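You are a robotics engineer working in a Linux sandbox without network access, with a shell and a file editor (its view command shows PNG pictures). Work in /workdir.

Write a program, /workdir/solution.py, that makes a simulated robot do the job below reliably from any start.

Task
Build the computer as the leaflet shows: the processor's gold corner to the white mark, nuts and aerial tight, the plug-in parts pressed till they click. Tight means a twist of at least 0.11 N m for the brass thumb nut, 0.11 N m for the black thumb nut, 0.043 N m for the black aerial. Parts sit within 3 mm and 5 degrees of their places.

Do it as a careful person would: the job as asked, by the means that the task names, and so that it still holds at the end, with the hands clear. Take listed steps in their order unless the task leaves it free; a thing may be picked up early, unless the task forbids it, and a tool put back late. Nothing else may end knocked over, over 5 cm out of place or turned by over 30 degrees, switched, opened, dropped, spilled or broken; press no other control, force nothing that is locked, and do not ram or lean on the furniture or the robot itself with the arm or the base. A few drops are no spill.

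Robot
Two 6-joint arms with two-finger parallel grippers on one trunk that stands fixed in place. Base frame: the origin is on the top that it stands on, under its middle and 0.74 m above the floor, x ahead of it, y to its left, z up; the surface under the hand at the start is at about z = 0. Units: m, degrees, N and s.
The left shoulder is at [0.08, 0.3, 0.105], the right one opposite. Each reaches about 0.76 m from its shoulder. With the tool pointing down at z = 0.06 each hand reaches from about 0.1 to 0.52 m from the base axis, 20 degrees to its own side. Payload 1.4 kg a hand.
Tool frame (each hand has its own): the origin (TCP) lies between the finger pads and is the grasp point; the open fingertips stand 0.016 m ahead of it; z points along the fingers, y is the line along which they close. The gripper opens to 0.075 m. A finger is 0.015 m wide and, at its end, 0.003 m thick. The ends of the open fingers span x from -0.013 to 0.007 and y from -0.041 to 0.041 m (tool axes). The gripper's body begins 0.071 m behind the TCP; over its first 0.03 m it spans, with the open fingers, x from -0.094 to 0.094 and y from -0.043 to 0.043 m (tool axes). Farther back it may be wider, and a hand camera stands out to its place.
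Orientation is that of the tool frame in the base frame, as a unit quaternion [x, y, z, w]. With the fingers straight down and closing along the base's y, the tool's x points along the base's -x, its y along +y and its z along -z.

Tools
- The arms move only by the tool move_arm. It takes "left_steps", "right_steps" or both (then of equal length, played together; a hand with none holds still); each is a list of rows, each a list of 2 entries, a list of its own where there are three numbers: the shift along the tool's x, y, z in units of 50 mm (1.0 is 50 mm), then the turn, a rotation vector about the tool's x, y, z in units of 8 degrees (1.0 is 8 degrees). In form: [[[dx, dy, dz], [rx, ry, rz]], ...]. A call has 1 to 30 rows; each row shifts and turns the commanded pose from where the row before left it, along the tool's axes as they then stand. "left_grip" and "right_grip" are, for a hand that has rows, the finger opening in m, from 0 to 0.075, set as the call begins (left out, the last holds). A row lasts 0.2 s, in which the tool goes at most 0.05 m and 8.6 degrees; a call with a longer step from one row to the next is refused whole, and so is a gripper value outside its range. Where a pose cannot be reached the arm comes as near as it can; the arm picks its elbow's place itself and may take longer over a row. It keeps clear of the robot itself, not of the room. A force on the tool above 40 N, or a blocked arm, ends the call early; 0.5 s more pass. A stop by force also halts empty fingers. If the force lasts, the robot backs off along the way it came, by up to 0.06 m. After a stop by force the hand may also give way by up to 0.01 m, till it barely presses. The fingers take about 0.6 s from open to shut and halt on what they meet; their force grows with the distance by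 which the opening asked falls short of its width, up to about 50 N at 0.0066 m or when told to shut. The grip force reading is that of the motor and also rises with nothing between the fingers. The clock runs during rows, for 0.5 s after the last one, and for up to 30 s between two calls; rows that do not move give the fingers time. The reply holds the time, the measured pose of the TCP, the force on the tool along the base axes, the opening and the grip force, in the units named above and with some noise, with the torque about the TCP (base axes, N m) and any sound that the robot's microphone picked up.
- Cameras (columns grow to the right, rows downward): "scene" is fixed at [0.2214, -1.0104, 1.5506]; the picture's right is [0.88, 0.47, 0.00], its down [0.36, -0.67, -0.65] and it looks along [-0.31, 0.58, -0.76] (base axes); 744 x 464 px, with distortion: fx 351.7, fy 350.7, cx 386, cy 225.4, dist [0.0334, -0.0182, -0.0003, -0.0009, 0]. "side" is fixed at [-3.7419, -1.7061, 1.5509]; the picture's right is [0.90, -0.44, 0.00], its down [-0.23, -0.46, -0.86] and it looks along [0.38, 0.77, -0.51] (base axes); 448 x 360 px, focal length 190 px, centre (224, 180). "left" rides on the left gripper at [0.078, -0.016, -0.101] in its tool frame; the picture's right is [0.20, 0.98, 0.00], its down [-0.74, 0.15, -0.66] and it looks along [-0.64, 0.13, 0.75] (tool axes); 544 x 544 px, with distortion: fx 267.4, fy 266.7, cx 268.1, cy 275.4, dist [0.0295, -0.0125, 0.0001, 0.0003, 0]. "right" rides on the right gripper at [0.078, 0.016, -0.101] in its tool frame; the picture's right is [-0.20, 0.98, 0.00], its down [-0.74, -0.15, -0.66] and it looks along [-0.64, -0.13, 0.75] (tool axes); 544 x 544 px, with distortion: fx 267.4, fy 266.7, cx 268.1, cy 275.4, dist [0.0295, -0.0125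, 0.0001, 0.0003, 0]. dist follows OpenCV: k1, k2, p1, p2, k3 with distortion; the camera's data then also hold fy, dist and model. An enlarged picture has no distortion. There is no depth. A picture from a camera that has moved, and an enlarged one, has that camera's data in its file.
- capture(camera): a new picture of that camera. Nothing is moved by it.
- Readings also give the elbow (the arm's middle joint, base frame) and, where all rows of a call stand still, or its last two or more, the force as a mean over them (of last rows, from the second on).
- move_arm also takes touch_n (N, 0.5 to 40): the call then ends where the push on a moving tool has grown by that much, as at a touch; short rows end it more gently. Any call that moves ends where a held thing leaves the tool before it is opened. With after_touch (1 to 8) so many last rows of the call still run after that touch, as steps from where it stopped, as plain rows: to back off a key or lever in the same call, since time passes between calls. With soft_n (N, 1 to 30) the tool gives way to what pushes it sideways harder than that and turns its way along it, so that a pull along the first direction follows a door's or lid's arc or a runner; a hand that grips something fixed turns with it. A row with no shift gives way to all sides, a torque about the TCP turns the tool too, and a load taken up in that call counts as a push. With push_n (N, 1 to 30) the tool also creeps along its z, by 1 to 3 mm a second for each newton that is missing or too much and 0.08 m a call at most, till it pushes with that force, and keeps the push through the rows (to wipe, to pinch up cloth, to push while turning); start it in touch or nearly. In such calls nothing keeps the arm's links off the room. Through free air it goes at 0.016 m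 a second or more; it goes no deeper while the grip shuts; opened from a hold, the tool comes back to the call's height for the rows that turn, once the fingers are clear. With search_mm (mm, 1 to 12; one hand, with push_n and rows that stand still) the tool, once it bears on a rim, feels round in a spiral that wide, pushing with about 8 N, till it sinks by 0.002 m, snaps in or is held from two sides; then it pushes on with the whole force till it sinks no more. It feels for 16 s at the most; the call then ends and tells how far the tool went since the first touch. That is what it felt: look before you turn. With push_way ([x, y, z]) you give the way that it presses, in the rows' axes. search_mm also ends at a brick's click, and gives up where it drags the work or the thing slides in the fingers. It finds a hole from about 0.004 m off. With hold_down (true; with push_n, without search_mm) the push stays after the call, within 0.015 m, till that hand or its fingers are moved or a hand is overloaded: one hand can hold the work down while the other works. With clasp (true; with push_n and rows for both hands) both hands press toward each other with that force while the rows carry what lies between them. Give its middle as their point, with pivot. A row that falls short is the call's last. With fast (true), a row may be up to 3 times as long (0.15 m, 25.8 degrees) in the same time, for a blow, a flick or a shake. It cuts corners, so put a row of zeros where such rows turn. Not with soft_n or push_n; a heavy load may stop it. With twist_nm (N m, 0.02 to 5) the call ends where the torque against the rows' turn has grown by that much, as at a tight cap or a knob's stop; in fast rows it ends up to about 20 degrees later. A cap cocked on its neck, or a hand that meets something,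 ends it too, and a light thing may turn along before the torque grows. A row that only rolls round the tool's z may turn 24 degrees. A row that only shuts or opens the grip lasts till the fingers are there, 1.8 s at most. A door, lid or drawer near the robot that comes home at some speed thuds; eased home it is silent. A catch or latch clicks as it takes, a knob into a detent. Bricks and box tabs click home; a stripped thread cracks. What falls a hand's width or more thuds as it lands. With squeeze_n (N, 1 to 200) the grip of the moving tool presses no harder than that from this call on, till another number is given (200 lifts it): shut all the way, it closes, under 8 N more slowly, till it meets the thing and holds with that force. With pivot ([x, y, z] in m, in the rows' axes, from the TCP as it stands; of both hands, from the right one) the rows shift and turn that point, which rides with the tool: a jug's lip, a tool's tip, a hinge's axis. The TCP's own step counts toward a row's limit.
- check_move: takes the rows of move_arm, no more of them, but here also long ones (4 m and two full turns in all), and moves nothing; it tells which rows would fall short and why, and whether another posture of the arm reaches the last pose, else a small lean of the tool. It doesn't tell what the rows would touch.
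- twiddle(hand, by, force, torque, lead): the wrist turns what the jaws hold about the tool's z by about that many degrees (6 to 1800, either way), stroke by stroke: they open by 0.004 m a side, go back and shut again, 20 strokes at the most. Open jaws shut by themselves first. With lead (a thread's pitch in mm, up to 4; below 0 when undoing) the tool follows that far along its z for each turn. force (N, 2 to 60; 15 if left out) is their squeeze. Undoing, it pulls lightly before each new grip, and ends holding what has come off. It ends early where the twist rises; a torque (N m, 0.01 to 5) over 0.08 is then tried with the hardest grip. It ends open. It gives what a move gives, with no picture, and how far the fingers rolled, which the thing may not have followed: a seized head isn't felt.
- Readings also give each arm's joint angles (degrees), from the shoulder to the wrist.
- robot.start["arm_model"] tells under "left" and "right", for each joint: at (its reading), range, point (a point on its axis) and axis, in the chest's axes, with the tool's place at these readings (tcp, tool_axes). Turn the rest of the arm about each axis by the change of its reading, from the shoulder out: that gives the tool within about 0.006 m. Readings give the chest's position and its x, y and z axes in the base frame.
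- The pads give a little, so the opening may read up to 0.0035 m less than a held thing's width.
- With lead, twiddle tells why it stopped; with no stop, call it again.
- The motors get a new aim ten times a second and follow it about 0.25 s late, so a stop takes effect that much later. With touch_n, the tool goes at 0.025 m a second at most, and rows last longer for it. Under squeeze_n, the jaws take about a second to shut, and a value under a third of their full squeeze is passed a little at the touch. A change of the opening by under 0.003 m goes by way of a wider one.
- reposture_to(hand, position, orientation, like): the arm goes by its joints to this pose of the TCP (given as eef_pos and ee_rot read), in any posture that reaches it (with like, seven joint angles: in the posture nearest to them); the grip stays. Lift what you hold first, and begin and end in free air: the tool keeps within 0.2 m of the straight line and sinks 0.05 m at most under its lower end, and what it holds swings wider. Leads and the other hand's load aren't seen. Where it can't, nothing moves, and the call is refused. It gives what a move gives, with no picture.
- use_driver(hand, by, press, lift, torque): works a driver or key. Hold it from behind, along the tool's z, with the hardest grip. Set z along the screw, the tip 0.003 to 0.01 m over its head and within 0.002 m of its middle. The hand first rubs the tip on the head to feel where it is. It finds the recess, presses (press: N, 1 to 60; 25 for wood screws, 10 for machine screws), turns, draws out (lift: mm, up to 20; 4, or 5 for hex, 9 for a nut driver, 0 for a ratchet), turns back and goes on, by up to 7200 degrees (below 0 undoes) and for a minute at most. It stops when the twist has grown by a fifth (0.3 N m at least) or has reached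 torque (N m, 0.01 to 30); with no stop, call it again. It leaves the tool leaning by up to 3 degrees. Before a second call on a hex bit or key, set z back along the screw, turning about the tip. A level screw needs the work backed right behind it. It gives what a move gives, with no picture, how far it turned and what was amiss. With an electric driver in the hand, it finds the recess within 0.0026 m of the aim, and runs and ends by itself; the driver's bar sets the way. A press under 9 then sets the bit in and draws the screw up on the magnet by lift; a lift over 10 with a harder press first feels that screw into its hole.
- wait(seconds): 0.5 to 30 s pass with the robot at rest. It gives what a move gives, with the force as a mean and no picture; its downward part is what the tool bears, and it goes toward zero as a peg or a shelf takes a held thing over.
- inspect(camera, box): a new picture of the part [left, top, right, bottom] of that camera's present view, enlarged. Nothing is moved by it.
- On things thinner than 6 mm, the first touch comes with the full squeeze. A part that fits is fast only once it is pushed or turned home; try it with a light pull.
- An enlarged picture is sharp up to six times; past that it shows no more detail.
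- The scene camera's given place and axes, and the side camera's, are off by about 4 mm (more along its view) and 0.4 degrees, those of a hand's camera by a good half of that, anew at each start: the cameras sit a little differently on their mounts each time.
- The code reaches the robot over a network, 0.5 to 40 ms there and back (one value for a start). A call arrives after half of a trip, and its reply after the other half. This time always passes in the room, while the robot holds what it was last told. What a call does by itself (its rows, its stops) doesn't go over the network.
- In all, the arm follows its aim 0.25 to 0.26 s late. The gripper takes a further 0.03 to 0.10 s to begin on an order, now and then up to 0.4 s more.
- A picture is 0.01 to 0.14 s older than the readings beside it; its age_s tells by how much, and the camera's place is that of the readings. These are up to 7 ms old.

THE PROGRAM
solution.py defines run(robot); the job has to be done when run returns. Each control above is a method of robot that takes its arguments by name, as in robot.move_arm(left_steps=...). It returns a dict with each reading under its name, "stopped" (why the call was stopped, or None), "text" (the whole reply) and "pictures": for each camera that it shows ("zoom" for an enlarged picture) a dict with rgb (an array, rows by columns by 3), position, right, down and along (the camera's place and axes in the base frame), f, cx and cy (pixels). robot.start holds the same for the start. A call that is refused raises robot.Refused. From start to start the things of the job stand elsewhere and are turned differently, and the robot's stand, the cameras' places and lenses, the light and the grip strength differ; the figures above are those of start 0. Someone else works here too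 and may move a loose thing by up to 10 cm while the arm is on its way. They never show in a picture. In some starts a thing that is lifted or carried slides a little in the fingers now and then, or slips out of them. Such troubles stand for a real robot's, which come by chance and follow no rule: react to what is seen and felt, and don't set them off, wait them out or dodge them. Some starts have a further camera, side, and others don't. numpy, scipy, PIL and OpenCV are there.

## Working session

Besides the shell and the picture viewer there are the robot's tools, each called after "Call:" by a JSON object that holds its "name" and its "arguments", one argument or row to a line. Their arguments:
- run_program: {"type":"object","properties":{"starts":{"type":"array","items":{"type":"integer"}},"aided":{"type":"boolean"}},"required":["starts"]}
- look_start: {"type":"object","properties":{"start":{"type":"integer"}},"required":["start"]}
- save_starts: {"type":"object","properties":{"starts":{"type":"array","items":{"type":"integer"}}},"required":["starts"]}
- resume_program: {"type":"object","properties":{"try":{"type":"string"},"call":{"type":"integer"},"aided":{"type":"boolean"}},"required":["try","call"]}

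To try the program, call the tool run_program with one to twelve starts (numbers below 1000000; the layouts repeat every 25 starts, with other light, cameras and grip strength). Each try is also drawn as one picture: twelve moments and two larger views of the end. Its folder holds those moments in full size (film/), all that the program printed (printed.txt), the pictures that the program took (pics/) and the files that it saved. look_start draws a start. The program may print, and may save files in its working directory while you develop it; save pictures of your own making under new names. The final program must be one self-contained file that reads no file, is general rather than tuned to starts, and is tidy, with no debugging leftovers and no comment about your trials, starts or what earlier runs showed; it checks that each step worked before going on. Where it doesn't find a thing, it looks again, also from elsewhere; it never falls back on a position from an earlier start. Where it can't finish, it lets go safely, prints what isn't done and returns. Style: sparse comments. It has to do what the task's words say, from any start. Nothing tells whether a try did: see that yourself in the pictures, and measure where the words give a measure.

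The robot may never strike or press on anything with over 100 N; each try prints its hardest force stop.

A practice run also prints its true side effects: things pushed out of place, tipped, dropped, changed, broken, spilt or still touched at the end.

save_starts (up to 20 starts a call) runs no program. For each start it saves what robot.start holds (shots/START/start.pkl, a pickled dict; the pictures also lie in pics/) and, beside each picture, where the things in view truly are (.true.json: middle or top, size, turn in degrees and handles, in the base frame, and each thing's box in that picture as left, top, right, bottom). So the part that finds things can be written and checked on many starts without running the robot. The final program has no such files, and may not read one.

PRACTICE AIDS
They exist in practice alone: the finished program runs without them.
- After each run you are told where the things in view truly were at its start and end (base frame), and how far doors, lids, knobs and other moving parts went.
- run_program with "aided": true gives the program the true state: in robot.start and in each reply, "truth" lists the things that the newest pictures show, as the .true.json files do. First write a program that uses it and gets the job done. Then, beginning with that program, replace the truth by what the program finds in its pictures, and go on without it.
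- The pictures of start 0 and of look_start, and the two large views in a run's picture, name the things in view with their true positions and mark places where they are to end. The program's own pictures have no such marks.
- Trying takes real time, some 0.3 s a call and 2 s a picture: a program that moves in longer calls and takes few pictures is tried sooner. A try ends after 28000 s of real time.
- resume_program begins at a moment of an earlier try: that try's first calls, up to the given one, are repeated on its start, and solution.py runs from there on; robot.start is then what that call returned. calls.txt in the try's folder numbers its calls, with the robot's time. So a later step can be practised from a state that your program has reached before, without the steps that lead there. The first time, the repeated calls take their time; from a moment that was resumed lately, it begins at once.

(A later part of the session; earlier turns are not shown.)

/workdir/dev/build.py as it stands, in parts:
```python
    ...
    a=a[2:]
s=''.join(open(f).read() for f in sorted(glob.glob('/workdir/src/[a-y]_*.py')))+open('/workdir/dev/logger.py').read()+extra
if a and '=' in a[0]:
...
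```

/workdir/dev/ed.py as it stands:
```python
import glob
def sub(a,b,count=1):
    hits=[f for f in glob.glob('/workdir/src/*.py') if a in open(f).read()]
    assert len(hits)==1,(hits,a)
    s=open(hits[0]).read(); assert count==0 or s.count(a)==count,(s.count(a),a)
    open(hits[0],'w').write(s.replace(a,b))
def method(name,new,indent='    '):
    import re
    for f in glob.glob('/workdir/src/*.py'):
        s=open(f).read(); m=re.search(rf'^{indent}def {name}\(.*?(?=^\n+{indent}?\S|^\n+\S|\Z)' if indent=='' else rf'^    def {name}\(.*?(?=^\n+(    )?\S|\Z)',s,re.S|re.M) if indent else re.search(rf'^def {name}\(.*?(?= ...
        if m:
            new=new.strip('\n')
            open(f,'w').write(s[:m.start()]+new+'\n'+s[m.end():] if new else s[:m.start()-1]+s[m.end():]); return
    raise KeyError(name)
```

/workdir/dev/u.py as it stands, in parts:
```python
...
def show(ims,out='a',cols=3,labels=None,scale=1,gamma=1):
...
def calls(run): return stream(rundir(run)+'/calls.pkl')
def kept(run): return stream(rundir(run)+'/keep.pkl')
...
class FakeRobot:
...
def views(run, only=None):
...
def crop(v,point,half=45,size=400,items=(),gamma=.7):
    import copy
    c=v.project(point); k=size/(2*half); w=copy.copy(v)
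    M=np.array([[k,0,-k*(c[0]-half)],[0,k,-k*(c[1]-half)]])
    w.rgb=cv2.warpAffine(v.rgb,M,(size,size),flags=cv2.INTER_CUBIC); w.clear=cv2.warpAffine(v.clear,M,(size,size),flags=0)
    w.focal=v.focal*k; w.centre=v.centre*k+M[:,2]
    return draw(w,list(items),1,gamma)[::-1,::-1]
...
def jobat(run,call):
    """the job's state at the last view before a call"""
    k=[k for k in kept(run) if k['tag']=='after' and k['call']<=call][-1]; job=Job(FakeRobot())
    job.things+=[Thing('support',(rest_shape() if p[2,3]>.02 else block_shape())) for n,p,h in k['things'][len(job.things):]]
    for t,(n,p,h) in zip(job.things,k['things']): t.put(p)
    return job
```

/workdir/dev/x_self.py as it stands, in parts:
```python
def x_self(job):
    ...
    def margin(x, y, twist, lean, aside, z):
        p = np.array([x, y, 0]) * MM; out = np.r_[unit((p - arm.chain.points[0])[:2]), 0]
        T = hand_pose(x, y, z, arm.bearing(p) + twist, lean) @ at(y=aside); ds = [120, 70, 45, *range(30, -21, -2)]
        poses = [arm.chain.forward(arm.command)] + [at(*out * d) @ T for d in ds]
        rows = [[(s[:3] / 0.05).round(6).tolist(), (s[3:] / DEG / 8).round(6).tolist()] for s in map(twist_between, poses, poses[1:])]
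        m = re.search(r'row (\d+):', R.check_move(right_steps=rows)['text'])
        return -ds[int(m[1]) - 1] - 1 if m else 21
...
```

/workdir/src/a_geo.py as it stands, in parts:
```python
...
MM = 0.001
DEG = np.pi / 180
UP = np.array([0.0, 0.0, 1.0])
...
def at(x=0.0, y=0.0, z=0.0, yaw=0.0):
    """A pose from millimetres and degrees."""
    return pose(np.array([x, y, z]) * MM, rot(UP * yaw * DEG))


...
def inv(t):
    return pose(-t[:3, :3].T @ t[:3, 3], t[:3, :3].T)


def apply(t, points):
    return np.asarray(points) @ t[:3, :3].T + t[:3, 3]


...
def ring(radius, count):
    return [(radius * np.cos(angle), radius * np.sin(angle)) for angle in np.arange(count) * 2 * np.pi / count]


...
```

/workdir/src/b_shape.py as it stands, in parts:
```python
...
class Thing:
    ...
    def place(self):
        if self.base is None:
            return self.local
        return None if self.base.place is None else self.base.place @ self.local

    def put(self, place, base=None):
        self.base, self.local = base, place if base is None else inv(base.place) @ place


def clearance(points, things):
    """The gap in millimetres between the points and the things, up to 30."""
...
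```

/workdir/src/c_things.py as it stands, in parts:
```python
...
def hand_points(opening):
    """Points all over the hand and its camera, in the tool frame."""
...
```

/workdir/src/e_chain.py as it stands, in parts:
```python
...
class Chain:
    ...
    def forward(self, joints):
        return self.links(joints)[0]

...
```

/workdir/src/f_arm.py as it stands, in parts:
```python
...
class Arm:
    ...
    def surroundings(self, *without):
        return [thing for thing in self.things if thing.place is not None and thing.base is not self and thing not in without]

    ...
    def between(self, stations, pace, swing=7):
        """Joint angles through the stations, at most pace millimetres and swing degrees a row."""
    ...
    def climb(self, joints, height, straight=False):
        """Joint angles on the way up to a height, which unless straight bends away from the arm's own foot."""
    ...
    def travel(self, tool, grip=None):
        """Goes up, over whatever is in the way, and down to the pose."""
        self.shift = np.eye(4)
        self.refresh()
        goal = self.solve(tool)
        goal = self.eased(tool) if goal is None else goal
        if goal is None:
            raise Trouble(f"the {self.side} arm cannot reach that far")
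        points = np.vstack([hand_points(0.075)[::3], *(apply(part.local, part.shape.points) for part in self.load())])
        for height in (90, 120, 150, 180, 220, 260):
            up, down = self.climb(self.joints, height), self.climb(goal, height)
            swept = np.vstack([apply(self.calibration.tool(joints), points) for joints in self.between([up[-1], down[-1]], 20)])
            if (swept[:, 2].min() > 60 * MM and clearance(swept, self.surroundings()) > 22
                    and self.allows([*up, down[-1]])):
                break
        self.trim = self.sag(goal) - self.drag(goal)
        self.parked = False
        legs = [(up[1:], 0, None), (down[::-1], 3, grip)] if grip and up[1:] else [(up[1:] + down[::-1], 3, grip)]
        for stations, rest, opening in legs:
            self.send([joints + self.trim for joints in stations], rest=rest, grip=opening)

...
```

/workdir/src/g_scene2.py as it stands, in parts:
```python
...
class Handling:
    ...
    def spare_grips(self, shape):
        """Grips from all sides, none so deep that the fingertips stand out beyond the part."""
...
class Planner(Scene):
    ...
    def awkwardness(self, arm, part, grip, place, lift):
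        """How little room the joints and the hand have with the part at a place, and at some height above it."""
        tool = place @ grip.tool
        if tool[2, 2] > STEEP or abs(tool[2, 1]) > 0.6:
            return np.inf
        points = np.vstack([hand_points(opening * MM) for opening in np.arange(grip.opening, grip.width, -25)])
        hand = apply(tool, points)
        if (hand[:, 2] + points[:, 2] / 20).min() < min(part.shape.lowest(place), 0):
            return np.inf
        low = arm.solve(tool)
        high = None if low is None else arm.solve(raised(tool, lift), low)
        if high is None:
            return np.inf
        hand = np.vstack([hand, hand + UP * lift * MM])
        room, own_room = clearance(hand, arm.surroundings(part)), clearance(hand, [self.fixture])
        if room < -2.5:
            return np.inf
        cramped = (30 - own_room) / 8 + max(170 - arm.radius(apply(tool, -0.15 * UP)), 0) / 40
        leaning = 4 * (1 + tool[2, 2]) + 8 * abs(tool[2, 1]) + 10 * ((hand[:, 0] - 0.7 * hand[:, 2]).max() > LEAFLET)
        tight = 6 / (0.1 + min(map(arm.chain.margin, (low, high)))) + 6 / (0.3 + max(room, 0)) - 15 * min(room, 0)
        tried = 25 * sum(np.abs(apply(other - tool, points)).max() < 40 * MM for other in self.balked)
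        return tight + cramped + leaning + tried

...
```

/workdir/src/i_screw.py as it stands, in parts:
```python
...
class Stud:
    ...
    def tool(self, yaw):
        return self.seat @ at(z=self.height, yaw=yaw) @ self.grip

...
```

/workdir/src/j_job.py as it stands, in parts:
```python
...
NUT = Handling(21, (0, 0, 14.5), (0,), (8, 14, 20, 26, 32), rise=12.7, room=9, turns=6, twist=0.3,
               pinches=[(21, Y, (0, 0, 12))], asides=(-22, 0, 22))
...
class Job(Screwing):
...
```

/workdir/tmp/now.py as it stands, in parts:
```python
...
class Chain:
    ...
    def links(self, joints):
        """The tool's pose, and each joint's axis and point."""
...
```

Call:
{"name": "run_program", "arguments": {
  "starts": [0,3,7,9,11,2,6,12,14,15],
  "aided": true
}}

```text
start 0: the program ran to its end; ended at 185 s after 160 calls; force stops 0; side effects: none; picture: runs/031_start0/film.png
truly, at the start (base frame, m): main board middle [0.425, 0.275, 0.05], turned -89.0 degrees; processor middle [0.291, 0.465, 0.018], turned -21.0 degrees; heat sink middle [0.16, 0.122, 0.02], turned -23.0 degrees; power supply middle [0.234, -0.243, 0.023], turned 27.0 degrees; black thumb nut middle [0.193, -0.345, 0.008], turned -112.0 degrees; memory stick middle [0.404, -0.196, 0.025], turned -93.0 degrees; disk drive middle [0.464, -0.304, 0.058], turned -93.0 degrees; brass thumb nut middle [0.114, -0.368, 0.008], turned -119.0 degrees; black thumb nut middle [0.268, -0.382, 0.008], turned -112.0 degrees; memory stick middle [0.402, -0.232, 0.025], turned -93.0 degrees; disk drive middle [0.422, -0.301, 0.058], turned -93.0 degrees; cooling fan middle [0.246, 0.332, 0.008], turned -88.0 degrees; network card middle [0.374, -0.298, 0.039], turned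 -93.0 degrees; orange boot stick middle [0.336, -0.27, 0.034], turned -93.0 degrees; black aerial middle [0.333, -0.32, 0.058], turned -93.0 degrees; parts stand middle [0.4, -0.262, 0.013], turned -93.0 degrees
truly, at the end (base frame, m): main board middle [0.425, 0.275, 0.05], turned -89.0 degrees; processor middle [0.291, 0.465, 0.018], turned -21.0 degrees; heat sink middle [0.16, 0.122, 0.02], turned -23.0 degrees; power supply middle [0.234, -0.243, 0.023], turned 27.0 degrees; memory stick middle [0.404, -0.196, 0.025], turned -93.0 degrees; disk drive middle [0.464, -0.304, 0.058], turned -93.0 degrees; brass thumb nut middle [0.137, -0.509, 0.008], turned -62.0 degrees; black thumb nut middle [0.268, -0.382, 0.008], turned -112.0 degrees; memory stick middle [0.402, -0.232, 0.025], turned -93.0 degrees; disk drive middle [0.422, -0.301, 0.058], turned -93.0 degrees; cooling fan middle [0.246, 0.332, 0.008], turned -88.0 degrees; network card middle [0.374, -0.298, 0.039], turned -93.0 degrees; orange boot stick middle [0.336, -0.27, 0.034], turned -93.0 degrees; black aerial middle [0.333, -0.32, 0.058], turned -93.0 degrees; pink block middle [0.291, 0.465, 0.008], turned -111.0 degrees; parts stand middle [0.4, -0.262, 0.013], turned -93.0 degrees
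The computer is built.

start 3: the program ran to its end; ended at 118 s after 81 calls; force stops 0; side effects: none; picture: runs/031_start3/film.png
truly, at the start (base frame, m): main board middle [0.428, 0.267, 0.05], turned -85.0 degrees; processor middle [0.385, 0.468, 0.018], turned -3.0 degrees; heat sink middle [0.142, 0.14, 0.02], turned -19.0 degrees; power supply middle [0.243, -0.234, 0.023], turned 8.0 degrees; memory stick middle [0.409, -0.223, 0.025], turned -83.0 degrees; disk drive middle [0.488, -0.318, 0.058], turned -83.0 degrees; black thumb nut middle [0.288, -0.437, 0.008], turned -74.0 degrees; memory stick middle [0.414, -0.259, 0.025], turned -83.0 degrees; disk drive middle [0.446, -0.323, 0.058], turned -83.0 degrees; cooling fan middle [0.305, 0.411, 0.008], turned -74.0 degrees; network card middle [0.399, -0.328, 0.039], turned -83.0 degrees; orange boot stick middle [0.356, -0.309, 0.034], turned -83.0 degrees; black aerial middle [0.362, -0.358, 0.058], turned -83.0 degrees; board rest middle [0.428, 0.267, 0.011], turned -85.0 degrees; parts stand middle [0.418, -0.288, 0.013], turned -83.0 degrees; pink block middle [0.385, 0.468, 0.008], turned -93.0 degrees
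truly, at the end (base frame, m): main board middle [0.428, 0.267, 0.05], turned -85.0 degrees; heat sink middle [0.142, 0.14, 0.02], turned -19.0 degrees; power supply middle [0.243, -0.234, 0.023], turned 8.0 degrees; memory stick middle [0.409, -0.223, 0.025], turned -83.0 degrees; disk drive middle [0.488, -0.318, 0.058], turned -83.0 degrees; black thumb nut middle [0.288, -0.437, 0.008], turned -74.0 degrees; memory stick middle [0.414, -0.259, 0.025], turned -83.0 degrees; disk drive middle [0.446, -0.323, 0.058], turned -83.0 degrees; cooling fan middle [0.305, 0.411, 0.008], turned -74.0 degrees; network card middle [0.399, -0.328, 0.039], turned -83.0 degrees; orange boot stick middle [0.356, -0.309, 0.034], turned -83.0 degrees; black aerial middle [0.362, -0.358, 0.058], turned -83.0 degrees; board rest middle [0.428, 0.267, 0.011], turned -85.0 degrees; parts stand middle [0.418, -0.288, 0.013], turned -83.0 degrees
FAILED there is no way to grip the brass nut
The computer is built.

start 7: the program ran to its end; ended at 187 s after 175 calls; force stops 0; side effects: none; picture: runs/031_start7/film.png
truly, at the start (base frame, m): main board middle [0.397, 0.277, 0.05], turned -88.0 degrees; processor middle [0.429, 0.43, 0.018], turned 9.0 degrees; heat sink middle [0.187, 0.233, 0.02], turned 30.0 degrees; power supply middle [0.232, -0.231, 0.023], turned 6.0 degrees; memory stick middle [0.398, -0.232, 0.025], turned -73.0 degrees; disk drive middle [0.492, -0.311, 0.058], turned -73.0 degrees; black thumb nut middle [0.279, -0.398, 0.008], turned -110.0 degrees; memory stick middle [0.409, -0.266, 0.025], turned -73.0 degrees; disk drive middle [0.452, -0.324, 0.058], turned -73.0 degrees; cooling fan middle [0.197, 0.369, 0.008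], turned -108.0 degrees; network card middle [0.406, -0.337, 0.039], turned -73.0 degrees; orange boot stick middle [0.36, -0.325, 0.034], turned -73.0 degrees; black aerial middle [0.375, -0.373, 0.058], turned -73.0 degrees; parts stand middle [0.418, -0.295, 0.013], turned -73.0 degrees; pink block middle [0.429, 0.43, 0.008], turned -81.0 degrees; leaflet middle [0.613, 0.07, 0.133], turned -88.0 degrees
truly, at the end (base frame, m): main board middle [0.397, 0.277, 0.05], turned -88.0 degrees; processor middle [0.429, 0.43, 0.018], turned 9.0 degrees; heat sink middle [0.187, 0.233, 0.02], turned 30.0 degrees; power supply middle [0.232, -0.231, 0.023], turned 6.0 degrees; memory stick middle [0.398, -0.232, 0.025], turned -73.0 degrees; disk drive middle [0.492, -0.311, 0.058], turned -73.0 degrees; brass thumb nut middle [0.188, -0.519, 0.008], turned 173.0 degrees; black thumb nut middle [0.279, -0.398, 0.008], turned -110.0 degrees; memory stick middle [0.409, -0.266, 0.025], turned -73.0 degrees; disk drive middle [0.452, -0.324, 0.058], turned -73.0 degrees; cooling fan middle [0.197, 0.369, 0.008], turned -108.0 degrees; network card middle [0.406, -0.337, 0.039], turned -73.0 degrees; orange boot stick middle [0.36, -0.325, 0.034], turned -73.0 degrees; black aerial middle [0.375, -0.373, 0.058], turned -73.0 degrees; pink block middle [0.429, 0.43, 0.008], turned -81.0 degrees; board rest middle [0.397, 0.277, 0.011], turned -88.0 degrees
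The computer is built.

start 9: the program ran to its end; ended at 180 s after 146 calls; force stops 0; side effects: none; picture: runs/031_start9/film.png
truly, at the start (base frame, m): main board middle [0.401, 0.262, 0.05], turned -81.0 degrees; heat sink middle [0.212, 0.245, 0.02], turned -33.0 degrees; power supply middle [0.165, -0.131, 0.023], turned 4.0 degrees; memory stick middle [0.428, -0.226, 0.025], turned -95.0 degrees; disk drive middle [0.485, -0.335, 0.058], turned -95.0 degrees; brass thumb nut middle [0.357, -0.419, 0.008], turned -57.0 degrees; memory stick middle [0.425, -0.262, 0.025], turned -95.0 degrees; disk drive middle [0.443, -0.331, 0.058], turned -95.0 degrees; cooling fan middle [0.245, 0.36, 0.008], turned -83.0 degrees; network card middle [0.396, -0.326, 0.039], turned -95.0 degrees; orange boot stick middle [0.358, -0.298, 0.034], turned -95.0 degrees; black aerial middle [0.353, -0.348, 0.058], turned -95.0 degrees; board rest middle [0.401, 0.262, 0.011], turned -81.0 degrees; parts stand middle [0.422, -0.291, 0.013], turned -95.0 degrees; computer frame middle [0.35, 0.0, 0.016], turned -90.0 degrees; masking tape middle [0.66, 0.5, 0.013], turned -90.0 degrees
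truly, at the end (base frame, m): main board middle [0.401, 0.262, 0.05], turned -81.0 degrees; heat sink middle [0.212, 0.245, 0.02], turned -33.0 degrees; power supply middle [0.165, -0.131, 0.023], turned 4.0 degrees; brass thumb nut middle [0.133, -0.508, 0.008], turned 177.0 degrees; black thumb nut middle [0.24, -0.318, 0.008], turned -87.0 degrees; memory stick middle [0.428, -0.226, 0.025], turned -95.0 degrees; disk drive middle [0.485, -0.335, 0.058], turned -95.0 degrees; brass thumb nut middle [0.357, -0.419, 0.008], turned -57.0 degrees; black thumb nut middle [0.228, -0.379, 0.008], turned -87.0 degrees; memory stick middle [0.425, -0.262, 0.025], turned -95.0 degrees; disk drive middle [0.443, -0.331, 0.058], turned -95.0 degrees; network card middle [0.396, -0.326, 0.039], turned -95.0 degrees; orange boot stick middle [0.358, -0.298, 0.034], turned -95.0 degrees; black aerial middle [0.353, -0.348, 0.058], turned -95.0 degrees; board rest middle [0.401, 0.262, 0.011], turned -81.0 degrees; parts stand middle [0.422, -0.291, 0.013], turned -95.0 degrees
The computer is built.

start 11: the program ran to its end; ended at 184 s after 150 calls; force stops 0; side effects: none; picture: runs/031_start11/film.png
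truly, at the start (base frame, m): main board middle [0.416, 0.272, 0.05], turned -102.0 degrees; processor middle [0.351, 0.459, 0.018], turned 25.0 degrees; power supply middle [0.268, -0.234, 0.023], turned 19.0 degrees; memory stick middle [0.42, -0.187, 0.025], turned -91.0 degrees; disk drive middle [0.485, -0.292, 0.058], turned -91.0 degrees; memory stick middle [0.42, -0.223, 0.025], turned -91.0 degrees; disk drive middle [0.443, -0.291, 0.058], turned -91.0 degrees; cooling fan middle [0.251, 0.36, 0.008], turned -87.0 degrees; network card middle [0.396, -0.29, 0.039], turned -91.0 degrees; orange boot stick middle [0.356, -0.264, 0.034], turned -91.0 degrees; black aerial middle [0.355, -0.314, 0.058], turned -91.0 degrees; board rest middle [0.416, 0.272, 0.011], turned -102.0 degrees; parts stand middle [0.42, -0.253, 0.013], turned -91.0 degrees; pink block middle [0.351, 0.459, 0.008], turned -65.0 degrees; computer frame middle [0.35, 0.0, 0.016], turned -90.0 degrees; leaflet middle [0.658, -0.079, 0.133], turned -89.0 degrees
truly, at the end (base frame, m): main board middle [0.416, 0.272, 0.05], turned -102.0 degrees; power supply middle [0.268, -0.234, 0.023], turned 19.0 degrees; brass thumb nut middle [0.185, -0.515, 0.008], turned 127.0 degrees; memory stick middle [0.42, -0.187, 0.025], turned -91.0 degrees; disk drive middle [0.485, -0.292, 0.058], turned -91.0 degrees; brass thumb nut middle [0.196, -0.368, 0.008], turned -108.0 degrees; black thumb nut middle [0.256, -0.358, 0.008], turned -89.0 degrees; memory stick middle [0.42, -0.223, 0.025], turned -91.0 degrees; disk drive middle [0.443, -0.291, 0.058], turned -91.0 degrees; network card middle [0.396, -0.29, 0.039], turned -91.0 degrees; orange boot stick middle [0.356, -0.264, 0.034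], turned -91.0 degrees; black aerial middle [0.355, -0.314, 0.058], turned -91.0 degrees; board rest middle [0.416, 0.272, 0.011], turned -102.0 degrees; parts stand middle [0.42, -0.253, 0.013], turned -91.0 degrees
The computer is built.

start 2: the program ran to its end; ended at 186 s after 140 calls; force stops 0; side effects: none; picture: runs/031_start2/film.png
truly, at the start (base frame, m): main board middle [0.393, 0.286, 0.05], turned -93.0 degrees; processor middle [0.443, 0.437, 0.018], turned 5.0 degrees; heat sink middle [0.227, 0.233, 0.02], turned -15.0 degrees; power supply middle [0.178, -0.188, 0.023], turned -5.0 degrees; memory stick middle [0.418, -0.238, 0.025], turned -94.0 degrees; disk drive middle [0.478, -0.346, 0.058], turned -94.0 degrees; brass thumb nut middle [0.325, -0.46, 0.008], turned -90.0 degrees; black thumb nut middle [0.373, -0.434, 0.008], turned -84.0 degrees; memory stick middle [0.416, -0.274, 0.025], turned -94.0 degrees; disk drive middle [0.436, -0.343, 0.058], turned -94.0 degrees; cooling fan middle [0.203, 0.39, 0.008], turned -98.0 degrees; network card middle [0.388, -0.339, 0.039], turned -94.0 degrees; orange boot stick middle [0.35, -0.311, 0.034], turned -94.0 degrees; black aerial middle [0.347, -0.361, 0.058], turned -94.0 degrees; board rest middle [0.393, 0.286, 0.011], turned -93.0 degrees; parts stand middle [0.414, -0.303, 0.013], turned -94.0 degrees
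truly, at the end (base frame, m): main board middle [0.393, 0.286, 0.05], turned -93.0 degrees; heat sink middle [0.227, 0.233, 0.02], turned -15.0 degrees; power supply middle [0.178, -0.188, 0.023], turned -5.0 degrees; brass thumb nut middle [0.188, -0.521, 0.008], turned 172.0 degrees; black thumb nut middle [0.275, -0.351, 0.008], turned -74.0 degrees; memory stick middle [0.418, -0.238, 0.025], turned -94.0 degrees; disk drive middle [0.478, -0.346, 0.058], turned -94.0 degrees; brass thumb nut middle [0.325, -0.46, 0.008], turned -90.0 degrees; black thumb nut middle [0.373, -0.434, 0.008], turned -84.0 degrees; memory stick middle [0.416, -0.274, 0.025], turned -94.0 degrees; disk drive middle [0.436, -0.343, 0.058], turned -94.0 degrees; cooling fan middle [0.203, 0.39, 0.008], turned -98.0 degrees; network card middle [0.388, -0.339, 0.039], turned -94.0 degrees; orange boot stick middle [0.35, -0.311, 0.034], turned -94.0 degrees; black aerial middle [0.347, -0.361, 0.058], turned -94.0 degrees; board rest middle [0.393, 0.286, 0.011], turned -93.0 degrees
The computer is built.

start 6: the program ran to its end; ended at 181 s after 138 calls; force stops 0; side effects: none; picture: runs/031_start6/film.png
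truly, at the start (base frame, m): main board middle [0.403, 0.266, 0.05], turned -95.0 degrees; processor middle [0.451, 0.421, 0.018], turned -32.0 degrees; heat sink middle [0.201, 0.226, 0.02], turned 22.0 degrees; power supply middle [0.154, -0.232, 0.023], turned -9.0 degrees; memory stick middle [0.409, -0.212, 0.025], turned -85.0 degrees; disk drive middle [0.484, -0.309, 0.058], turned -85.0 degrees; memory stick middle [0.412, -0.248, 0.025], turned -85.0 degrees; disk drive middle [0.443, -0.313, 0.058], turned -85.0 degrees; cooling fan middle [0.182, 0.363, 0.008], turned -99.0 degrees; network card middle [0.395, -0.317, 0.039], turned -85.0 degrees; orange boot stick middle [0.353, -0.296, 0.034], turned -85.0 degrees; black aerial middle [0.357, -0.345, 0.058], turned -85.0 degrees; board rest middle [0.403, 0.266, 0.011], turned -95.0 degrees; parts stand middle [0.415, -0.278, 0.013], turned -85.0 degrees; pink block middle [0.451, 0.421, 0.008], turned -122.0 degrees; leaflet middle [0.648, 0.104, 0.133], turned -94.0 degrees
truly, at the end (base frame, m): main board middle [0.403, 0.266, 0.05], turned -95.0 degrees; heat sink middle [0.201, 0.226, 0.02], turned 22.0 degrees; power supply middle [0.154, -0.232, 0.023], turned -9.0 degrees; memory stick middle [0.409, -0.212, 0.025], turned -85.0 degrees; disk drive middle [0.484, -0.309, 0.058], turned -85.0 degrees; brass thumb nut middle [0.185, -0.518, 0.008], turned 128.0 degrees; black thumb nut middle [0.252, -0.361, 0.008], turned -91.0 degrees; memory stick middle [0.412, -0.248, 0.025], turned -85.0 degrees; disk drive middle [0.443, -0.313, 0.058], turned -85.0 degrees; cooling fan middle [0.182, 0.363, 0.008], turned -99.0 degrees; network card middle [0.395, -0.317, 0.039], turned -85.0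 degrees; orange boot stick middle [0.353, -0.296, 0.034], turned -85.0 degrees; black aerial middle [0.357, -0.345, 0.058], turned -85.0 degrees; board rest middle [0.403, 0.266, 0.011], turned -95.0 degrees; parts stand middle [0.415, -0.278, 0.013], turned -85.0 degrees
The computer is built.

start 12: the program ran to its end; ended at 205 s after 216 calls; force stops 0; side effects: none; picture: runs/031_start12/film.png
truly, at the start (base frame, m): main board middle [0.42, 0.273, 0.05], turned -96.0 degrees; processor middle [0.322, 0.465, 0.018], turned 4.0 degrees; heat sink middle [0.187, 0.239, 0.02], turned 2.0 degrees; power supply middle [0.197, -0.159, 0.023], turned -6.0 degrees; memory stick middle [0.415, -0.226, 0.025], turned -83.0 degrees; disk drive middle [0.493, -0.321, 0.058], turned -83.0 degrees; black thumb nut middle [0.29, -0.287, 0.008], turned -82.0 degrees; memory stick middle [0.419, -0.261, 0.025], turned -83.0 degrees; disk drive middle [0.451, -0.326, 0.058], turned -83.0 degrees; cooling fan middle [0.271, 0.386, 0.008], turned -95.0 degrees; network card middle [0.404, -0.331, 0.039], turned -83.0 degrees; orange boot stick middle [0.361, -0.311, 0.034], turned -83.0 degrees; black aerial middle [0.367, -0.36, 0.058], turned -83.0 degrees; parts stand middle [0.423, -0.291, 0.013], turned -83.0 degrees; pink block middle [0.322, 0.465, 0.008], turned -86.0 degrees; computer frame middle [0.35, 0.0, 0.016], turned -90.0 degrees
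truly, at the end (base frame, m): main board middle [0.42, 0.273, 0.05], turned -96.0 degrees; processor middle [0.322, 0.465, 0.018], turned 4.0 degrees; heat sink middle [0.187, 0.239, 0.02], turned 2.0 degrees; power supply middle [0.197, -0.159, 0.023], turned -6.0 degrees; brass thumb nut middle [0.221, -0.493, 0.008], turned -55.0 degrees; memory stick middle [0.415, -0.226, 0.025], turned -83.0 degrees; disk drive middle [0.493, -0.321, 0.058], turned -83.0 degrees; black thumb nut middle [0.29, -0.287, 0.008], turned -82.0 degrees; memory stick middle [0.419, -0.261, 0.025], turned -83.0 degrees; disk drive middle [0.451, -0.326, 0.058], turned -83.0 degrees; cooling fan middle [0.271, 0.386, 0.008], turned -95.0 degrees; network card middle [0.404, -0.331, 0.039], turned -83.0 degrees; orange boot stick middle [0.361, -0.311, 0.034], turned -83.0 degrees; black aerial middle [0.367, -0.36, 0.058], turned -83.0 degrees; pink block middle [0.322, 0.465, 0.008], turned -86.0 degrees; parts stand middle [0.423, -0.291, 0.013], turned -83.0 degrees
The computer is built.

start 14: the program ran to its end; ended at 186 s after 152 calls; force stops 0; side effects: none; picture: runs/031_start14/film.png
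truly, at the start (base frame, m): main board middle [0.416, 0.276, 0.05], turned -98.0 degrees; processor middle [0.325, 0.447, 0.018], turned -36.0 degrees; heat sink middle [0.129, 0.119, 0.02], turned -30.0 degrees; power supply middle [0.156, -0.179, 0.023], turned 27.0 degrees; memory stick middle [0.451, -0.258, 0.025], turned -100.0 degrees; disk drive middle [0.498, -0.372, 0.058], turned -100.0 degrees; black thumb nut middle [0.279, -0.354, 0.008], turned -117.0 degrees; memory stick middle [0.444, -0.294, 0.025], turned -100.0 degrees; disk drive middle [0.457, -0.365, 0.058], turned -100.0 degrees; cooling fan middle [0.219, 0.326, 0.008], turned -127.0 degrees; network card middle [0.41, -0.356, 0.039], turned -100.0 degrees; orange boot stick middle [0.374, -0.324, 0.034], turned -100.0 degrees; black aerial middle [0.366, -0.374, 0.058], turned -100.0 degrees; board rest middle [0.416, 0.276, 0.011], turned -98.0 degrees; parts stand middle [0.439, -0.323, 0.013], turned -100.0 degrees; pink block middle [0.325, 0.447, 0.008], turned -126.0 degrees
truly, at the end (base frame, m): main board middle [0.416, 0.276, 0.05], turned -98.0 degrees; heat sink middle [0.129, 0.119, 0.02], turned -30.0 degrees; power supply middle [0.156, -0.179, 0.023], turned 27.0 degrees; brass thumb nut middle [0.186, -0.518, 0.008], turned 173.0 degrees; memory stick middle [0.451, -0.258, 0.025], turned -100.0 degrees; disk drive middle [0.498, -0.372, 0.058], turned -100.0 degrees; brass thumb nut middle [0.237, -0.386, 0.008], turned -97.0 degrees; black thumb nut middle [0.279, -0.354, 0.008], turned -117.0 degrees; memory stick middle [0.444, -0.294, 0.025], turned -100.0 degrees; disk drive middle [0.457, -0.365, 0.058], turned -100.0 degrees; cooling fan middle [0.219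, 0.326, 0.008], turned -127.0 degrees; network card middle [0.41, -0.356, 0.039], turned -100.0 degrees; orange boot stick middle [0.374, -0.324, 0.034], turned -100.0 degrees; black aerial middle [0.366, -0.374, 0.058], turned -100.0 degrees; board rest middle [0.416, 0.276, 0.011], turned -98.0 degrees; parts stand middle [0.439, -0.323, 0.013], turned -100.0 degrees
The computer is built.

start 15: the program ran to its end; ended at 193 s after 173 calls; force stops 0; side effects: none; picture: runs/031_start15/film.png
truly, at the start (base frame, m): main board middle [0.426, 0.278, 0.05], turned -98.0 degrees; processor middle [0.419, 0.46, 0.018], turned 10.0 degrees; heat sink middle [0.221, 0.226, 0.02], turned 31.0 degrees; power supply middle [0.153, -0.156, 0.023], turned 5.0 degrees; memory stick middle [0.42, -0.24, 0.025], turned -98.0 degrees; disk drive middle [0.47, -0.353, 0.058], turned -98.0 degrees; memory stick middle [0.414, -0.276, 0.025], turned -98.0 degrees; disk drive middle [0.428, -0.347, 0.058], turned -98.0 degrees; cooling fan middle [0.257, 0.371, 0.008], turned -64.0 degrees; network card middle [0.381, -0.339, 0.039], turned -98.0 degrees; orange boot stick middle [0.345, -0.308, 0.034], turned -98.0 degrees; black aerial middle [0.338, -0.358, 0.058], turned -98.0 degrees; board rest middle [0.426, 0.278, 0.011], turned -98.0 degrees; parts stand middle [0.41, -0.306, 0.013], turned -98.0 degrees; pink block middle [0.419, 0.46, 0.008], turned -80.0 degrees; computer frame middle [0.35, 0.0, 0.016], turned -90.0 degrees
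truly, at the end (base frame, m): main board middle [0.426, 0.278, 0.05], turned -98.0 degrees; heat sink middle [0.221, 0.226, 0.02], turned 31.0 degrees; power supply middle [0.153, -0.156, 0.023], turned 5.0 degrees; black thumb nut middle [0.252, -0.345, 0.008], turned -91.0 degrees; memory stick middle [0.42, -0.24, 0.025], turned -98.0 degrees; disk drive middle [0.47, -0.353, 0.058], turned -98.0 degrees; brass thumb nut middle [0.143, -0.534, 0.008], turned 102.0 degrees; memory stick middle [0.414, -0.276, 0.025], turned -98.0 degrees; disk drive middle [0.428, -0.347, 0.058], turned -98.0 degrees; cooling fan middle [0.257, 0.371, 0.008], turned -64.0 degrees; network card middle [0.381, -0.339, 0.039], turned -98.0 degrees; orange boot stick middle [0.345, -0.308, 0.034], turned -98.0 degrees; black aerial middle [0.286, -0.34, 0.01], turned -112.0 degrees; parts stand middle [0.41, -0.306, 0.013], turned -98.0 degrees; board rest middle [0.426, 0.278, 0.011], turned -98.0 degrees
The computer is built.
```

```bash
cd /workdir && for s in 0 3 7 9 11 2 6 12 14 15; do echo "-- $s"; dev/lg 031_start$s | grep -v "held\|=====\|spot" | cut -c1-150; done
```

```text
-- 0
[99] choose brass nut (17.1 7 6.5 1.6) (0 -22 14.5 0 32 0) (-26 8 137 66 103 -22) (135.34 -506.73 0 0 0 50) 760 24
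[108] shut 18.5 (-0.62 0.18 0.63 0.02 0.28 -0.05)
[129] choose brass nut (0.4 1.6) (0 0 14.5 0 -8 0) (-69 -4 131 46 90 2) 25 2
[139] shut 19.5 (0.22 0.38 0.1 0.14 0.13 0.05)
-- 3
[78] FAILED there is no way to grip the brass nut
-- 7
[113] choose brass nut (4.2 7 6.4 1.8) (0 22 14.5 0 32 0) (-28 13 131 71 87 6) (184.8 -516.6 0 0 0 -165) 754 23
[122] shut 18.5 (-0.04 -0.51 1.34 0.08 0.34 0.04)
[144] choose brass nut (0.4 1.8) (0 0 14.5 0 -8 0) (-59 5 123 47 89 5) 25 2
[154] shut 19.5 (-0.07 1.05 -0.02 -0.27 -0.16 0.09)
-- 9
[86] choose brass nut (4 7.1 6.5 1.8) (0 22 14.5 0 32 0) (-40 9 134 69 80 18) (135.14 -506.63 0 0 0 -175) 749 8
[95] shut 19.7 (0.05 -1.45 0.77 0.05 0.31 0)
[116] choose brass nut (0.4 1.8) (0 0 14.5 0 -8 0) (-68 -4 131 47 91 3) 25 2
[126] shut 18.5 (0.37 -0.87 -0.04 -0.12 -0.1 0.23)
-- 11
[90] choose brass nut (6 7 6.4 1.7) (0 22 14.5 0 32 0) (-20 9 136 69 85 11) (185 -516.5 0 0 0 -165) 753 14
[99] shut 18.4 (0.35 -0.11 0.16 -0.05 0.18 0.28)
[119] choose brass nut (0.4 1.7) (0 0 14.5 0 -8 0) (-59 3 125 46 91 3) 25 2
[129] shut 19.4 (0.16 -0.48 0.63 -0.05 0.29 -0.2)
-- 2
[78] choose brass nut (2.7 7 6.4 1.6) (0 22 14.5 0 32 0) (-44 6 139 65 73 28) (185.2 -516.4 0 0 0 -165) 747 4
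[88] shut 18.5 (-0.58 -0.63 0.44 0.29 0.35 -0.02)
[109] choose brass nut (0.4 1.6) (0 0 14.5 0 -8 0) (-59 3 124 46 90 1) 25 2
[119] shut 19.6 (-0.35 0.66 0.31 0.07 0.08 -0.13)
-- 6
[78] choose brass nut (2.3 6.7 6.4 1.7) (0 22 14.5 0 22 0) (-42 -3 141 63 77 33) (185 -516.4 0 0 0 -165) 606 4
[87] shut 18.4 (-0.66 -0.06 1.25 0.16 0.32 0.07)
[107] choose brass nut (0.4 1.7) (0 0 14.5 0 -8 0) (-59 4 123 46 89 2) 25 2
[117] shut 19.5 (-0.48 -0.28 -0.77 -0.02 0.24 -0.06)
-- 12
[154] choose brass nut (14 6.9 6.4 1.4) (0 0 12 -46.59 0 173.87) (5 3 141 64 79 21) (220.69 -491.31 0 0 0 -125) 766 73
[163] shut 18.7 (0.02 -0.11 0.85 -0.07 0.41 -0.07)
[185] choose brass nut (0.4 1.4) (0 0 14.5 0 -8 0) (-52 2 125 44 90 2) 25 2
[195] shut 19.7 (0.38 0.18 1.05 0.29 0.08 0.06)
-- 14
[91] choose brass nut (2.4 6.7 6.4 1.3) (0 22 14.5 0 22 0) (-47 -6 142 61 80 30) (185 -516.6 0 0 0 -165) 617 15
[100] shut 18.6 (0.01 -0.2 1.14 0.21 0.19 -0.08)
[121] choose brass nut (0.4 1.3) (0 0 14.5 0 -8 0) (-63 1 126 42 90 1) 25 2
[131] shut 19.5 (-0.31 -0.17 -0.42 -0.4 -0.15 -0.12)
-- 15
[113] choose brass nut (4.4 7 6.4 1.2) (0 22 14.5 0 32 0) (-27 4 139 61 85 9) (145.5 -534.92 0 0 0 170) 754 39
[122] shut 18.5 (0.56 -0.7 0.85 0.08 0.3 -0.06)
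[143] choose brass nut (0.4 1.2) (0 0 14.5 0 -8 0) (-78 0 126 39 91 8) 25 2
[153] shut 19.6 (0.44 -0.09 0.72 -0.16 0.27 0)
```

```bash
cd /workdir && sed -n 1,62p src/e_chain.py; ./py <<'E'
j=Job(FakeRobot()); c=j.right.chain; T=c.forward(j.right.joints)
print((apply(inv(T),c.points)/MM).round(), (c.axes@T[:3,:3]).round(2))
vs=views('030_start9'); hs=[k for k in kept('030_start9') if k['tag']=='hand']
ims=[np.clip((v.rgb/v.rgb.max())**0.5*255,0,255).astype(np.uint8)[::-1,::-1] for v in vs if v.call in (hs[6]['call'],hs[0]['call'])]
from PIL import Image
ims.append(np.array(Image.open('/workdir/start0/pics/000_scene.png').convert('RGB').crop((300,150,480,330)).resize((544,544),Image.BICUBIC)))
show(ims)
E
```

```text
# ---------------------------------------------------------------- kinematics

MOVING_JOINTS = [0, 1, 3, 4, 5, 6]
STIFFNESS = np.array([80.0, 80.0, 80.0, 10.0, 10.0, 10.0])


class Chain:
    """One arm's joints, as the robot describes them."""

    def __init__(self, model, chest):
        self.home = np.array(model["at"])[MOVING_JOINTS] * DEG
        self.limits = np.array(model["range"])[MOVING_JOINTS] * DEG
        self.points = np.array(model["point"])[MOVING_JOINTS] + chest
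        self.axes = unit(np.array(model["axis"])[MOVING_JOINTS])
        self.tool = pose(np.array(model["tcp"]) + chest, Rotation.from_matrix(np.array(model["tool_axes"]).T).as_matrix())

    def links(self, joints):
        """The tool's pose, and each joint's axis and point."""
        moved, axes, points = np.eye(4), [], []
        for axis, point, angle in zip(self.axes, self.points, joints - self.home):
            axes.append(moved[:3, :3] @ axis)
            points.append(apply(moved, point))
            turn = rot(axis * angle)
            moved = moved @ pose(point - turn @ point, turn)
        return moved @ self.tool, np.array(axes), np.array(points)

    def forward(self, joints):
        return self.links(joints)[0]

    def jacobian(self, joints):
        tool, axes, points = self.links(joints)
        return np.vstack([np.cross(axes, tool[:3, 3] - points).T, axes.T])

    def inverse(self, target, seed=None):
        joints = self.home.copy() if seed is None else seed.copy()
        for _ in range(30):
            tool, axes, points = self.links(joints)
            error = np.r_[target[:3, 3] - tool[:3, 3], cv2.Rodrigues(target[:3, :3] @ tool[:3, :3].T)[0].ravel()]
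            if np.abs(error).max() < 2e-5:
                return wrap(joints, 2 * np.pi)
            jacobian = np.vstack([np.cross(axes, tool[:3, 3] - points).T, axes.T])
            step = jacobian.T @ np.linalg.solve(jacobian @ jacobian.T + 1e-6 * np.eye(6), error)
            joints = joints + step * min(1, 0.3 / np.abs(step).max())
        return None

    def margin(self, joints):
        """Degrees to the nearest joint limit or to a stretched elbow."""
        return min((joints - self.limits[:, 0]).min(), (self.limits[:, 1] - joints).min(), (joints[2] - 26 * DEG) / 2) / DEG


class Calibration:
    """Learns from sights of still things how the true tool pose differs from the motors' readings."""

    DOUBT = np.r_[np.array([0.5, 0.5, 0.5, 1.8, 1.8, 1.8, 0.3, 0.3, 0.1, 0.2, 0.2]) * DEG, np.full(3, 1.5 * MM)]
    SAG = np.r_[np.array([0, 0.4, 0.3, -0.6, 0, 0, 0, -1.0, 0, 0, 0]) * DEG, np.zeros(3)]
    PLAY = np.linalg.inv(spread(0.5, 0.5, 0.5, 0.17, 0.17, 0.17))

    def __init__(self, chain):
        self.chain = chain
        self.errors = self.SAG.copy()
[[ 335.   -4.   67.]
 [ 316.   -4.   26.]
 [ 207.   -1. -215.]
 [ -44.    1. -240.]
 [ -84.    1. -166.]
 [ -44.    0. -131.]] [[ 0.03  0.01 -1.  ]
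 [ 0.01  1.    0.01]
 [ 0.01  1.    0.01]
 [ 0.01  1.    0.01]
 [ 1.   -0.01 -0.  ]
 [ 0.   -0.    1.  ]]
```

View /workdir/tmp/a.png

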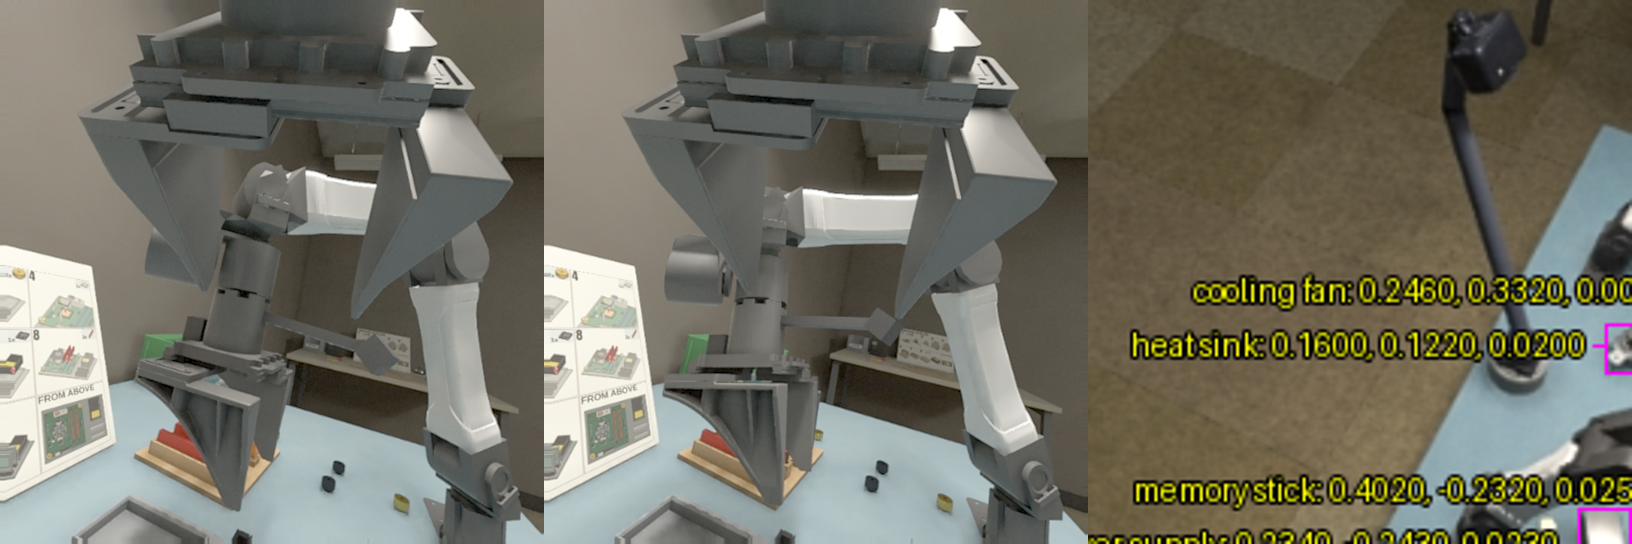

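```bash
cd /workdir && grep -n "^def ring" -A4 src/a_geo.py; python - <<'E'
import sys; sys.path.insert(0,'/workdir/dev')
from ed import *
sub('''    def jacobian(self, joints):''','''    def motor(self, joints):
        """Points round the motor that stands out from the wrist."""
        _, axes, points = self.links(joints)
        return points[4] + MOTOR @ np.array([axes[3], np.cross(axes[3], axes[4]), -axes[4]])

    def jacobian(self, joints):''')
sub('''10.0, 10.0, 10.0])
''','''10.0, 10.0, 10.0])
MOTOR = np.array([(x, y, z) for x, y in ring(36, 30) for z in range(0, 66, 8)]) * MM
''')
sub("hand = np.vstack([hand, hand + UP * lift * MM])","hand = np.vstack([hand, hand + UP * lift * MM, arm.chain.motor(low)])")
sub("swept = np.vstack([apply(self.calibration.tool(joints), points) for joints in self.between([up[-1], down[-1]], 20)])",
"""swept = np.vstack([np.vstack([apply(self.calibration.tool(joints), points), self.chain.motor(joints)[::4]])
                               for joints in self.between([up[-1], down[-1]], 20)])""")
E
./py <<'E'
for s,call in ((15,113),(9,86),(7,113),(11,90),(2,78),(0,99)):
    j=jobat(f'031_start{s}',call+3); q=[l for l in open(f'/workdir/runs/031_start{s}/log.txt') if 'choose' in l][0].split('(')[3].split(')')[0]
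    q=np.array(q.split(),float)*DEG; print(s,[(t.name,round(c)) for t in j.right.surroundings() for c in [clearance(j.right.chain.motor(q),[t])] if c<30])
for k in kept('027_start0'):
    if k['tag']=='m' and k['x']==111: print(k['lean'],k['aside'],[min(m) for m in k['m']])
j=jobat('031_start3',80); n=j.brass[1]; n.put(at(111,-225)); arm=j.right
for g in NUT.spare_grips(n.shape)[:12]: print(g.aside,round(np.arccos(-g.tool[2,2])/DEG),np.round([j.awkwardness(arm,n,g,at(111,-225,0,56+t),26) for t in range(-60,61,15)]))
E
```

```text
82:def ring(radius, count):
83-    return [(radius * np.cos(angle), radius * np.sin(angle)) for angle in np.arange(count) * 2 * np.pi / count]
84-
85-
86-def evenly(items, count):
15 []
9 []
7 []
11 []
2 []
0 []
-24 -20 [-9, 1, -5, -17, -21, -17, -19, -25, -29]
-24 0 [-1, 11, 1, -9, -17, -29, -31, -31, -46]
-24 20 [-5, 7, 15, 1, -13, -31, -46, -46, -46]
-30 -20 [-5, 1, -5, -11, -15, -17, -19, -21, -29]
-30 0 [3, 11, 1, -9, -17, -29, -31, -31, -46]
-30 20 [-7, 7, 13, 1, -15, -31, -46, -46, -46]
-36 -20 [-3, 1, -5, -11, -15, -19, -19, -21, -27]
-36 0 [7, 11, 1, -9, -19, -29, -31, -31, -31]
-36 20 [-7, 9, 15, 1, -15, -31, -46, -46, -46]
-22 22 [inf inf inf inf inf inf inf inf inf]
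-22 27 [inf 48. 47. inf inf inf inf inf inf]
-22 32 [inf  8. 51. inf inf inf inf inf inf]
-22 38 [inf  8. 54. inf inf inf inf inf inf]
0 22 [ 7. 62. 61. inf inf inf inf inf inf]
0 27 [ 6.  7. 47. inf inf inf inf inf inf]
0 32 [ 6.  8. 51. inf inf inf inf inf inf]
0 38 [ 6.  8. 54. inf inf inf inf inf inf]
22 22 [ 6.  6.  8. inf inf inf inf inf inf]
22 27 [ 6.  6.  8. inf inf inf inf inf inf]
22 32 [ 6.  6.  9. inf inf inf inf inf inf]
22 38 [ 6.  6.  9. inf inf inf inf inf inf]
```

```bash
cd /workdir && grep found runs/031_start3/log.txt | cut -c1-90 | tail -8; tail -5 runs/031_start3/calls.txt | cut -c1-100; ./py <<'E'
for s,call in ((15,113),(9,86),(7,113),(11,90),(2,78),(0,99)):
    j=jobat(f'031_start{s}',call+3); q=[l for l in open(f'/workdir/runs/031_start{s}/log.txt') if 'choose' in l][0].split('(')[3].split(')')[0]
    q=np.array(q.split(),float)*DEG; a=j.right
    print(s,j.aerial.place[:3,3].round(3),[(round(a.chain.forward(k)[2,3]/MM),round(clearance(a.chain.motor(k),[j.aerial])),round(clearance(apply(a.chain.forward(k),hand_points(.074)),[j.aerial]))) for k in a.climb(q,180)])
E
```

```text
[72] found power supply 0.87 (243.19 -238.75 1.4 -0.34 0.32 99.28)
[72] found heat sink 0.68 (136.3 137.55 -3.63 0.2 0.06 71.67)
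[72] found fan 0.71 (296.78 410.39 -0.66 0.07 -0.02 -73.74)
[72] found processor 0.55 (375.99 468.26 16.97 -0.08 -0.03 87.43)
[72] found brass nut 1.0 (110.81 -231.42 0.03 0.01 -0.09 0)
[72] found brass nut 0.81 (130.32 -408.84 0.14 -0.03 0 0)
[72] found black nut 0.87 (289.08 -439.63 -0.73 0.01 0 0)
[72] found black nut 0.8 (244.32 -346.61 -0.78 0 -0.01 0)
77 113.8 s check_move
78 113.9 s check_move
79 114.6 s move_arm
80 116.2 s move_arm
81 118.3 s move_arm
15 [ 0.339 -0.359  0.008] [(8, 30, 30), (28, 30, 30), (47, 30, 30), (66, 30, 30), (85, 30, 8), (105, 30, 14), (124, 30, 30), (143, 30, 30), (162, 30, 30), (181, 30, 30)]
9 [ 0.352 -0.347  0.008] [(29, 30, 30), (48, 30, 30), (67, 30, 30), (86, 30, 30), (105, 30, 30), (124, 30, 30), (143, 30, 30), (162, 30, 30), (181, 30, 30)]
7 [ 0.373 -0.373  0.008] [(28, 30, 30), (47, 30, 30), (67, 30, 30), (86, 30, 30), (105, 30, 21), (124, 30, 30), (143, 30, 30), (162, 30, 30), (182, 30, 30)]
11 [ 0.356 -0.314  0.007] [(26, 30, 30), (45, 30, 30), (65, 30, 30), (84, 30, 30), (104, 30, 10), (123, 30, 30), (142, 30, 30), (162, 30, 30), (181, 30, 30)]
2 [ 0.345 -0.362  0.008] [(24, 30, 30), (44, 30, 30), (64, 30, 30), (83, 30, 30), (103, 30, 25), (122, 30, 30), (142, 30, 30), (162, 30, 30), (181, 30, 30)]
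0 [ 0.332 -0.32   0.008] [(22, 30, 30), (40, 30, 30), (58, 30, 30), (76, 30, 30), (94, 30, 30), (112, 30, 30), (129, 30, 30), (147, 30, 30), (165, 30, 30), (183, 30, 30)]
```

```bash
cd /workdir && ./py <<'E'
for c in calls('031_start3'):
    if c[1]=='check_move': print(c[0],len(c[2]['right_steps']),c[3]['text'][:160])
j=jobat('031_start3',80); n=j.brass[1]; n.put(at(110.8,-231.4)); arm=j.right
for g in NUT.spare_grips(n.shape)[:12]: print(g.aside,round(np.arccos(-g.tool[2,2])/DEG),np.round([j.awkwardness(arm,n,g,at(110.8,-231.4,0,t),26) for t in range(-30,61,15)]))
print([(t.name,t.place is None) for t in j.brass])
E
```

```text
Traceback (most recent call last):
  File "/workdir/dev/_tmp12503.py", line 3, in <module>
    if c[1]=='check_move': print(c[0],len(c[2]['right_steps']),c[3]['text'][:160])
                                          ~~~~^^^^^^^^^^^^^^^
KeyError: 'right_steps'
```

```bash
cd /workdir && ./py <<'E'
for c in calls('031_start3'):
    if c[1]=='check_move' and c[0]>72: print(c[0],len(c[2]['right_steps']),c[3]['text'][:160])
j=jobat('031_start3',80); n=j.brass[1]; n.put(at(110.8,-231.4)); arm=j.right
for g in NUT.spare_grips(n.shape)[:12]: print(g.aside,round(np.arccos(-g.tool[2,2])/DEG),np.round([j.awkwardness(arm,n,g,at(110.8,-231.4,0,t),26) for t in range(-30,61,15)]))
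print([(t.name,t.place is None) for t in j.brass])
E
```

```text
73 20 right hand would fall short: row 18, 19, 20 (row 18: the arm would meet the robot's body; short by 0.023 m and 0.0 degrees; no clear posture reaches the last po
74 20 right hand would fall short: row 18, 19, 20 (row 18: the arm would meet the robot's body; short by 0.023 m and 0.0 degrees; no clear posture reaches the last po
75 20 right hand would fall short: row 18, 19, 20 (row 18: the arm would meet the robot's body; short by 0.018 m and 0.0 degrees; no clear posture reaches the last po
76 20 right hand would fall short: row 18, 19, 20 (row 18: the arm would meet the robot's body; short by 0.018 m and 0.0 degrees; no clear posture reaches the last po
77 20 right hand would fall short: row 17, 18, 19, 20 (row 17: the arm would meet the robot's body; short by 0.013 m and 0.0 degrees; no clear posture reaches the las
78 20 right hand would fall short: row 17, 18, 19, 20 (row 17: the arm would meet the robot's body; short by 0.013 m and 0.0 degrees; no clear posture reaches the las
-22 22 [inf inf inf inf inf inf inf]
-22 27 [inf inf inf 48. 62. inf inf]
-22 32 [inf inf inf 12. inf inf inf]
-22 38 [inf inf inf 14. inf inf inf]
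0 22 [59.  9. inf inf inf inf inf]
0 27 [63. 11. 11. 11. 62. inf inf]
0 32 [inf 12.  6. 12. inf inf inf]
0 38 [inf 14.  6. 14. inf inf inf]
22 22 [58.  9.  5. 40. inf inf inf]
22 27 [62. 10.  5. 41. inf inf inf]
22 32 [inf 12.  5. 42. inf inf inf]
22 38 [inf 14.  6. 43. inf inf inf]
[('brass nut', True), ('brass nut', False)]
```

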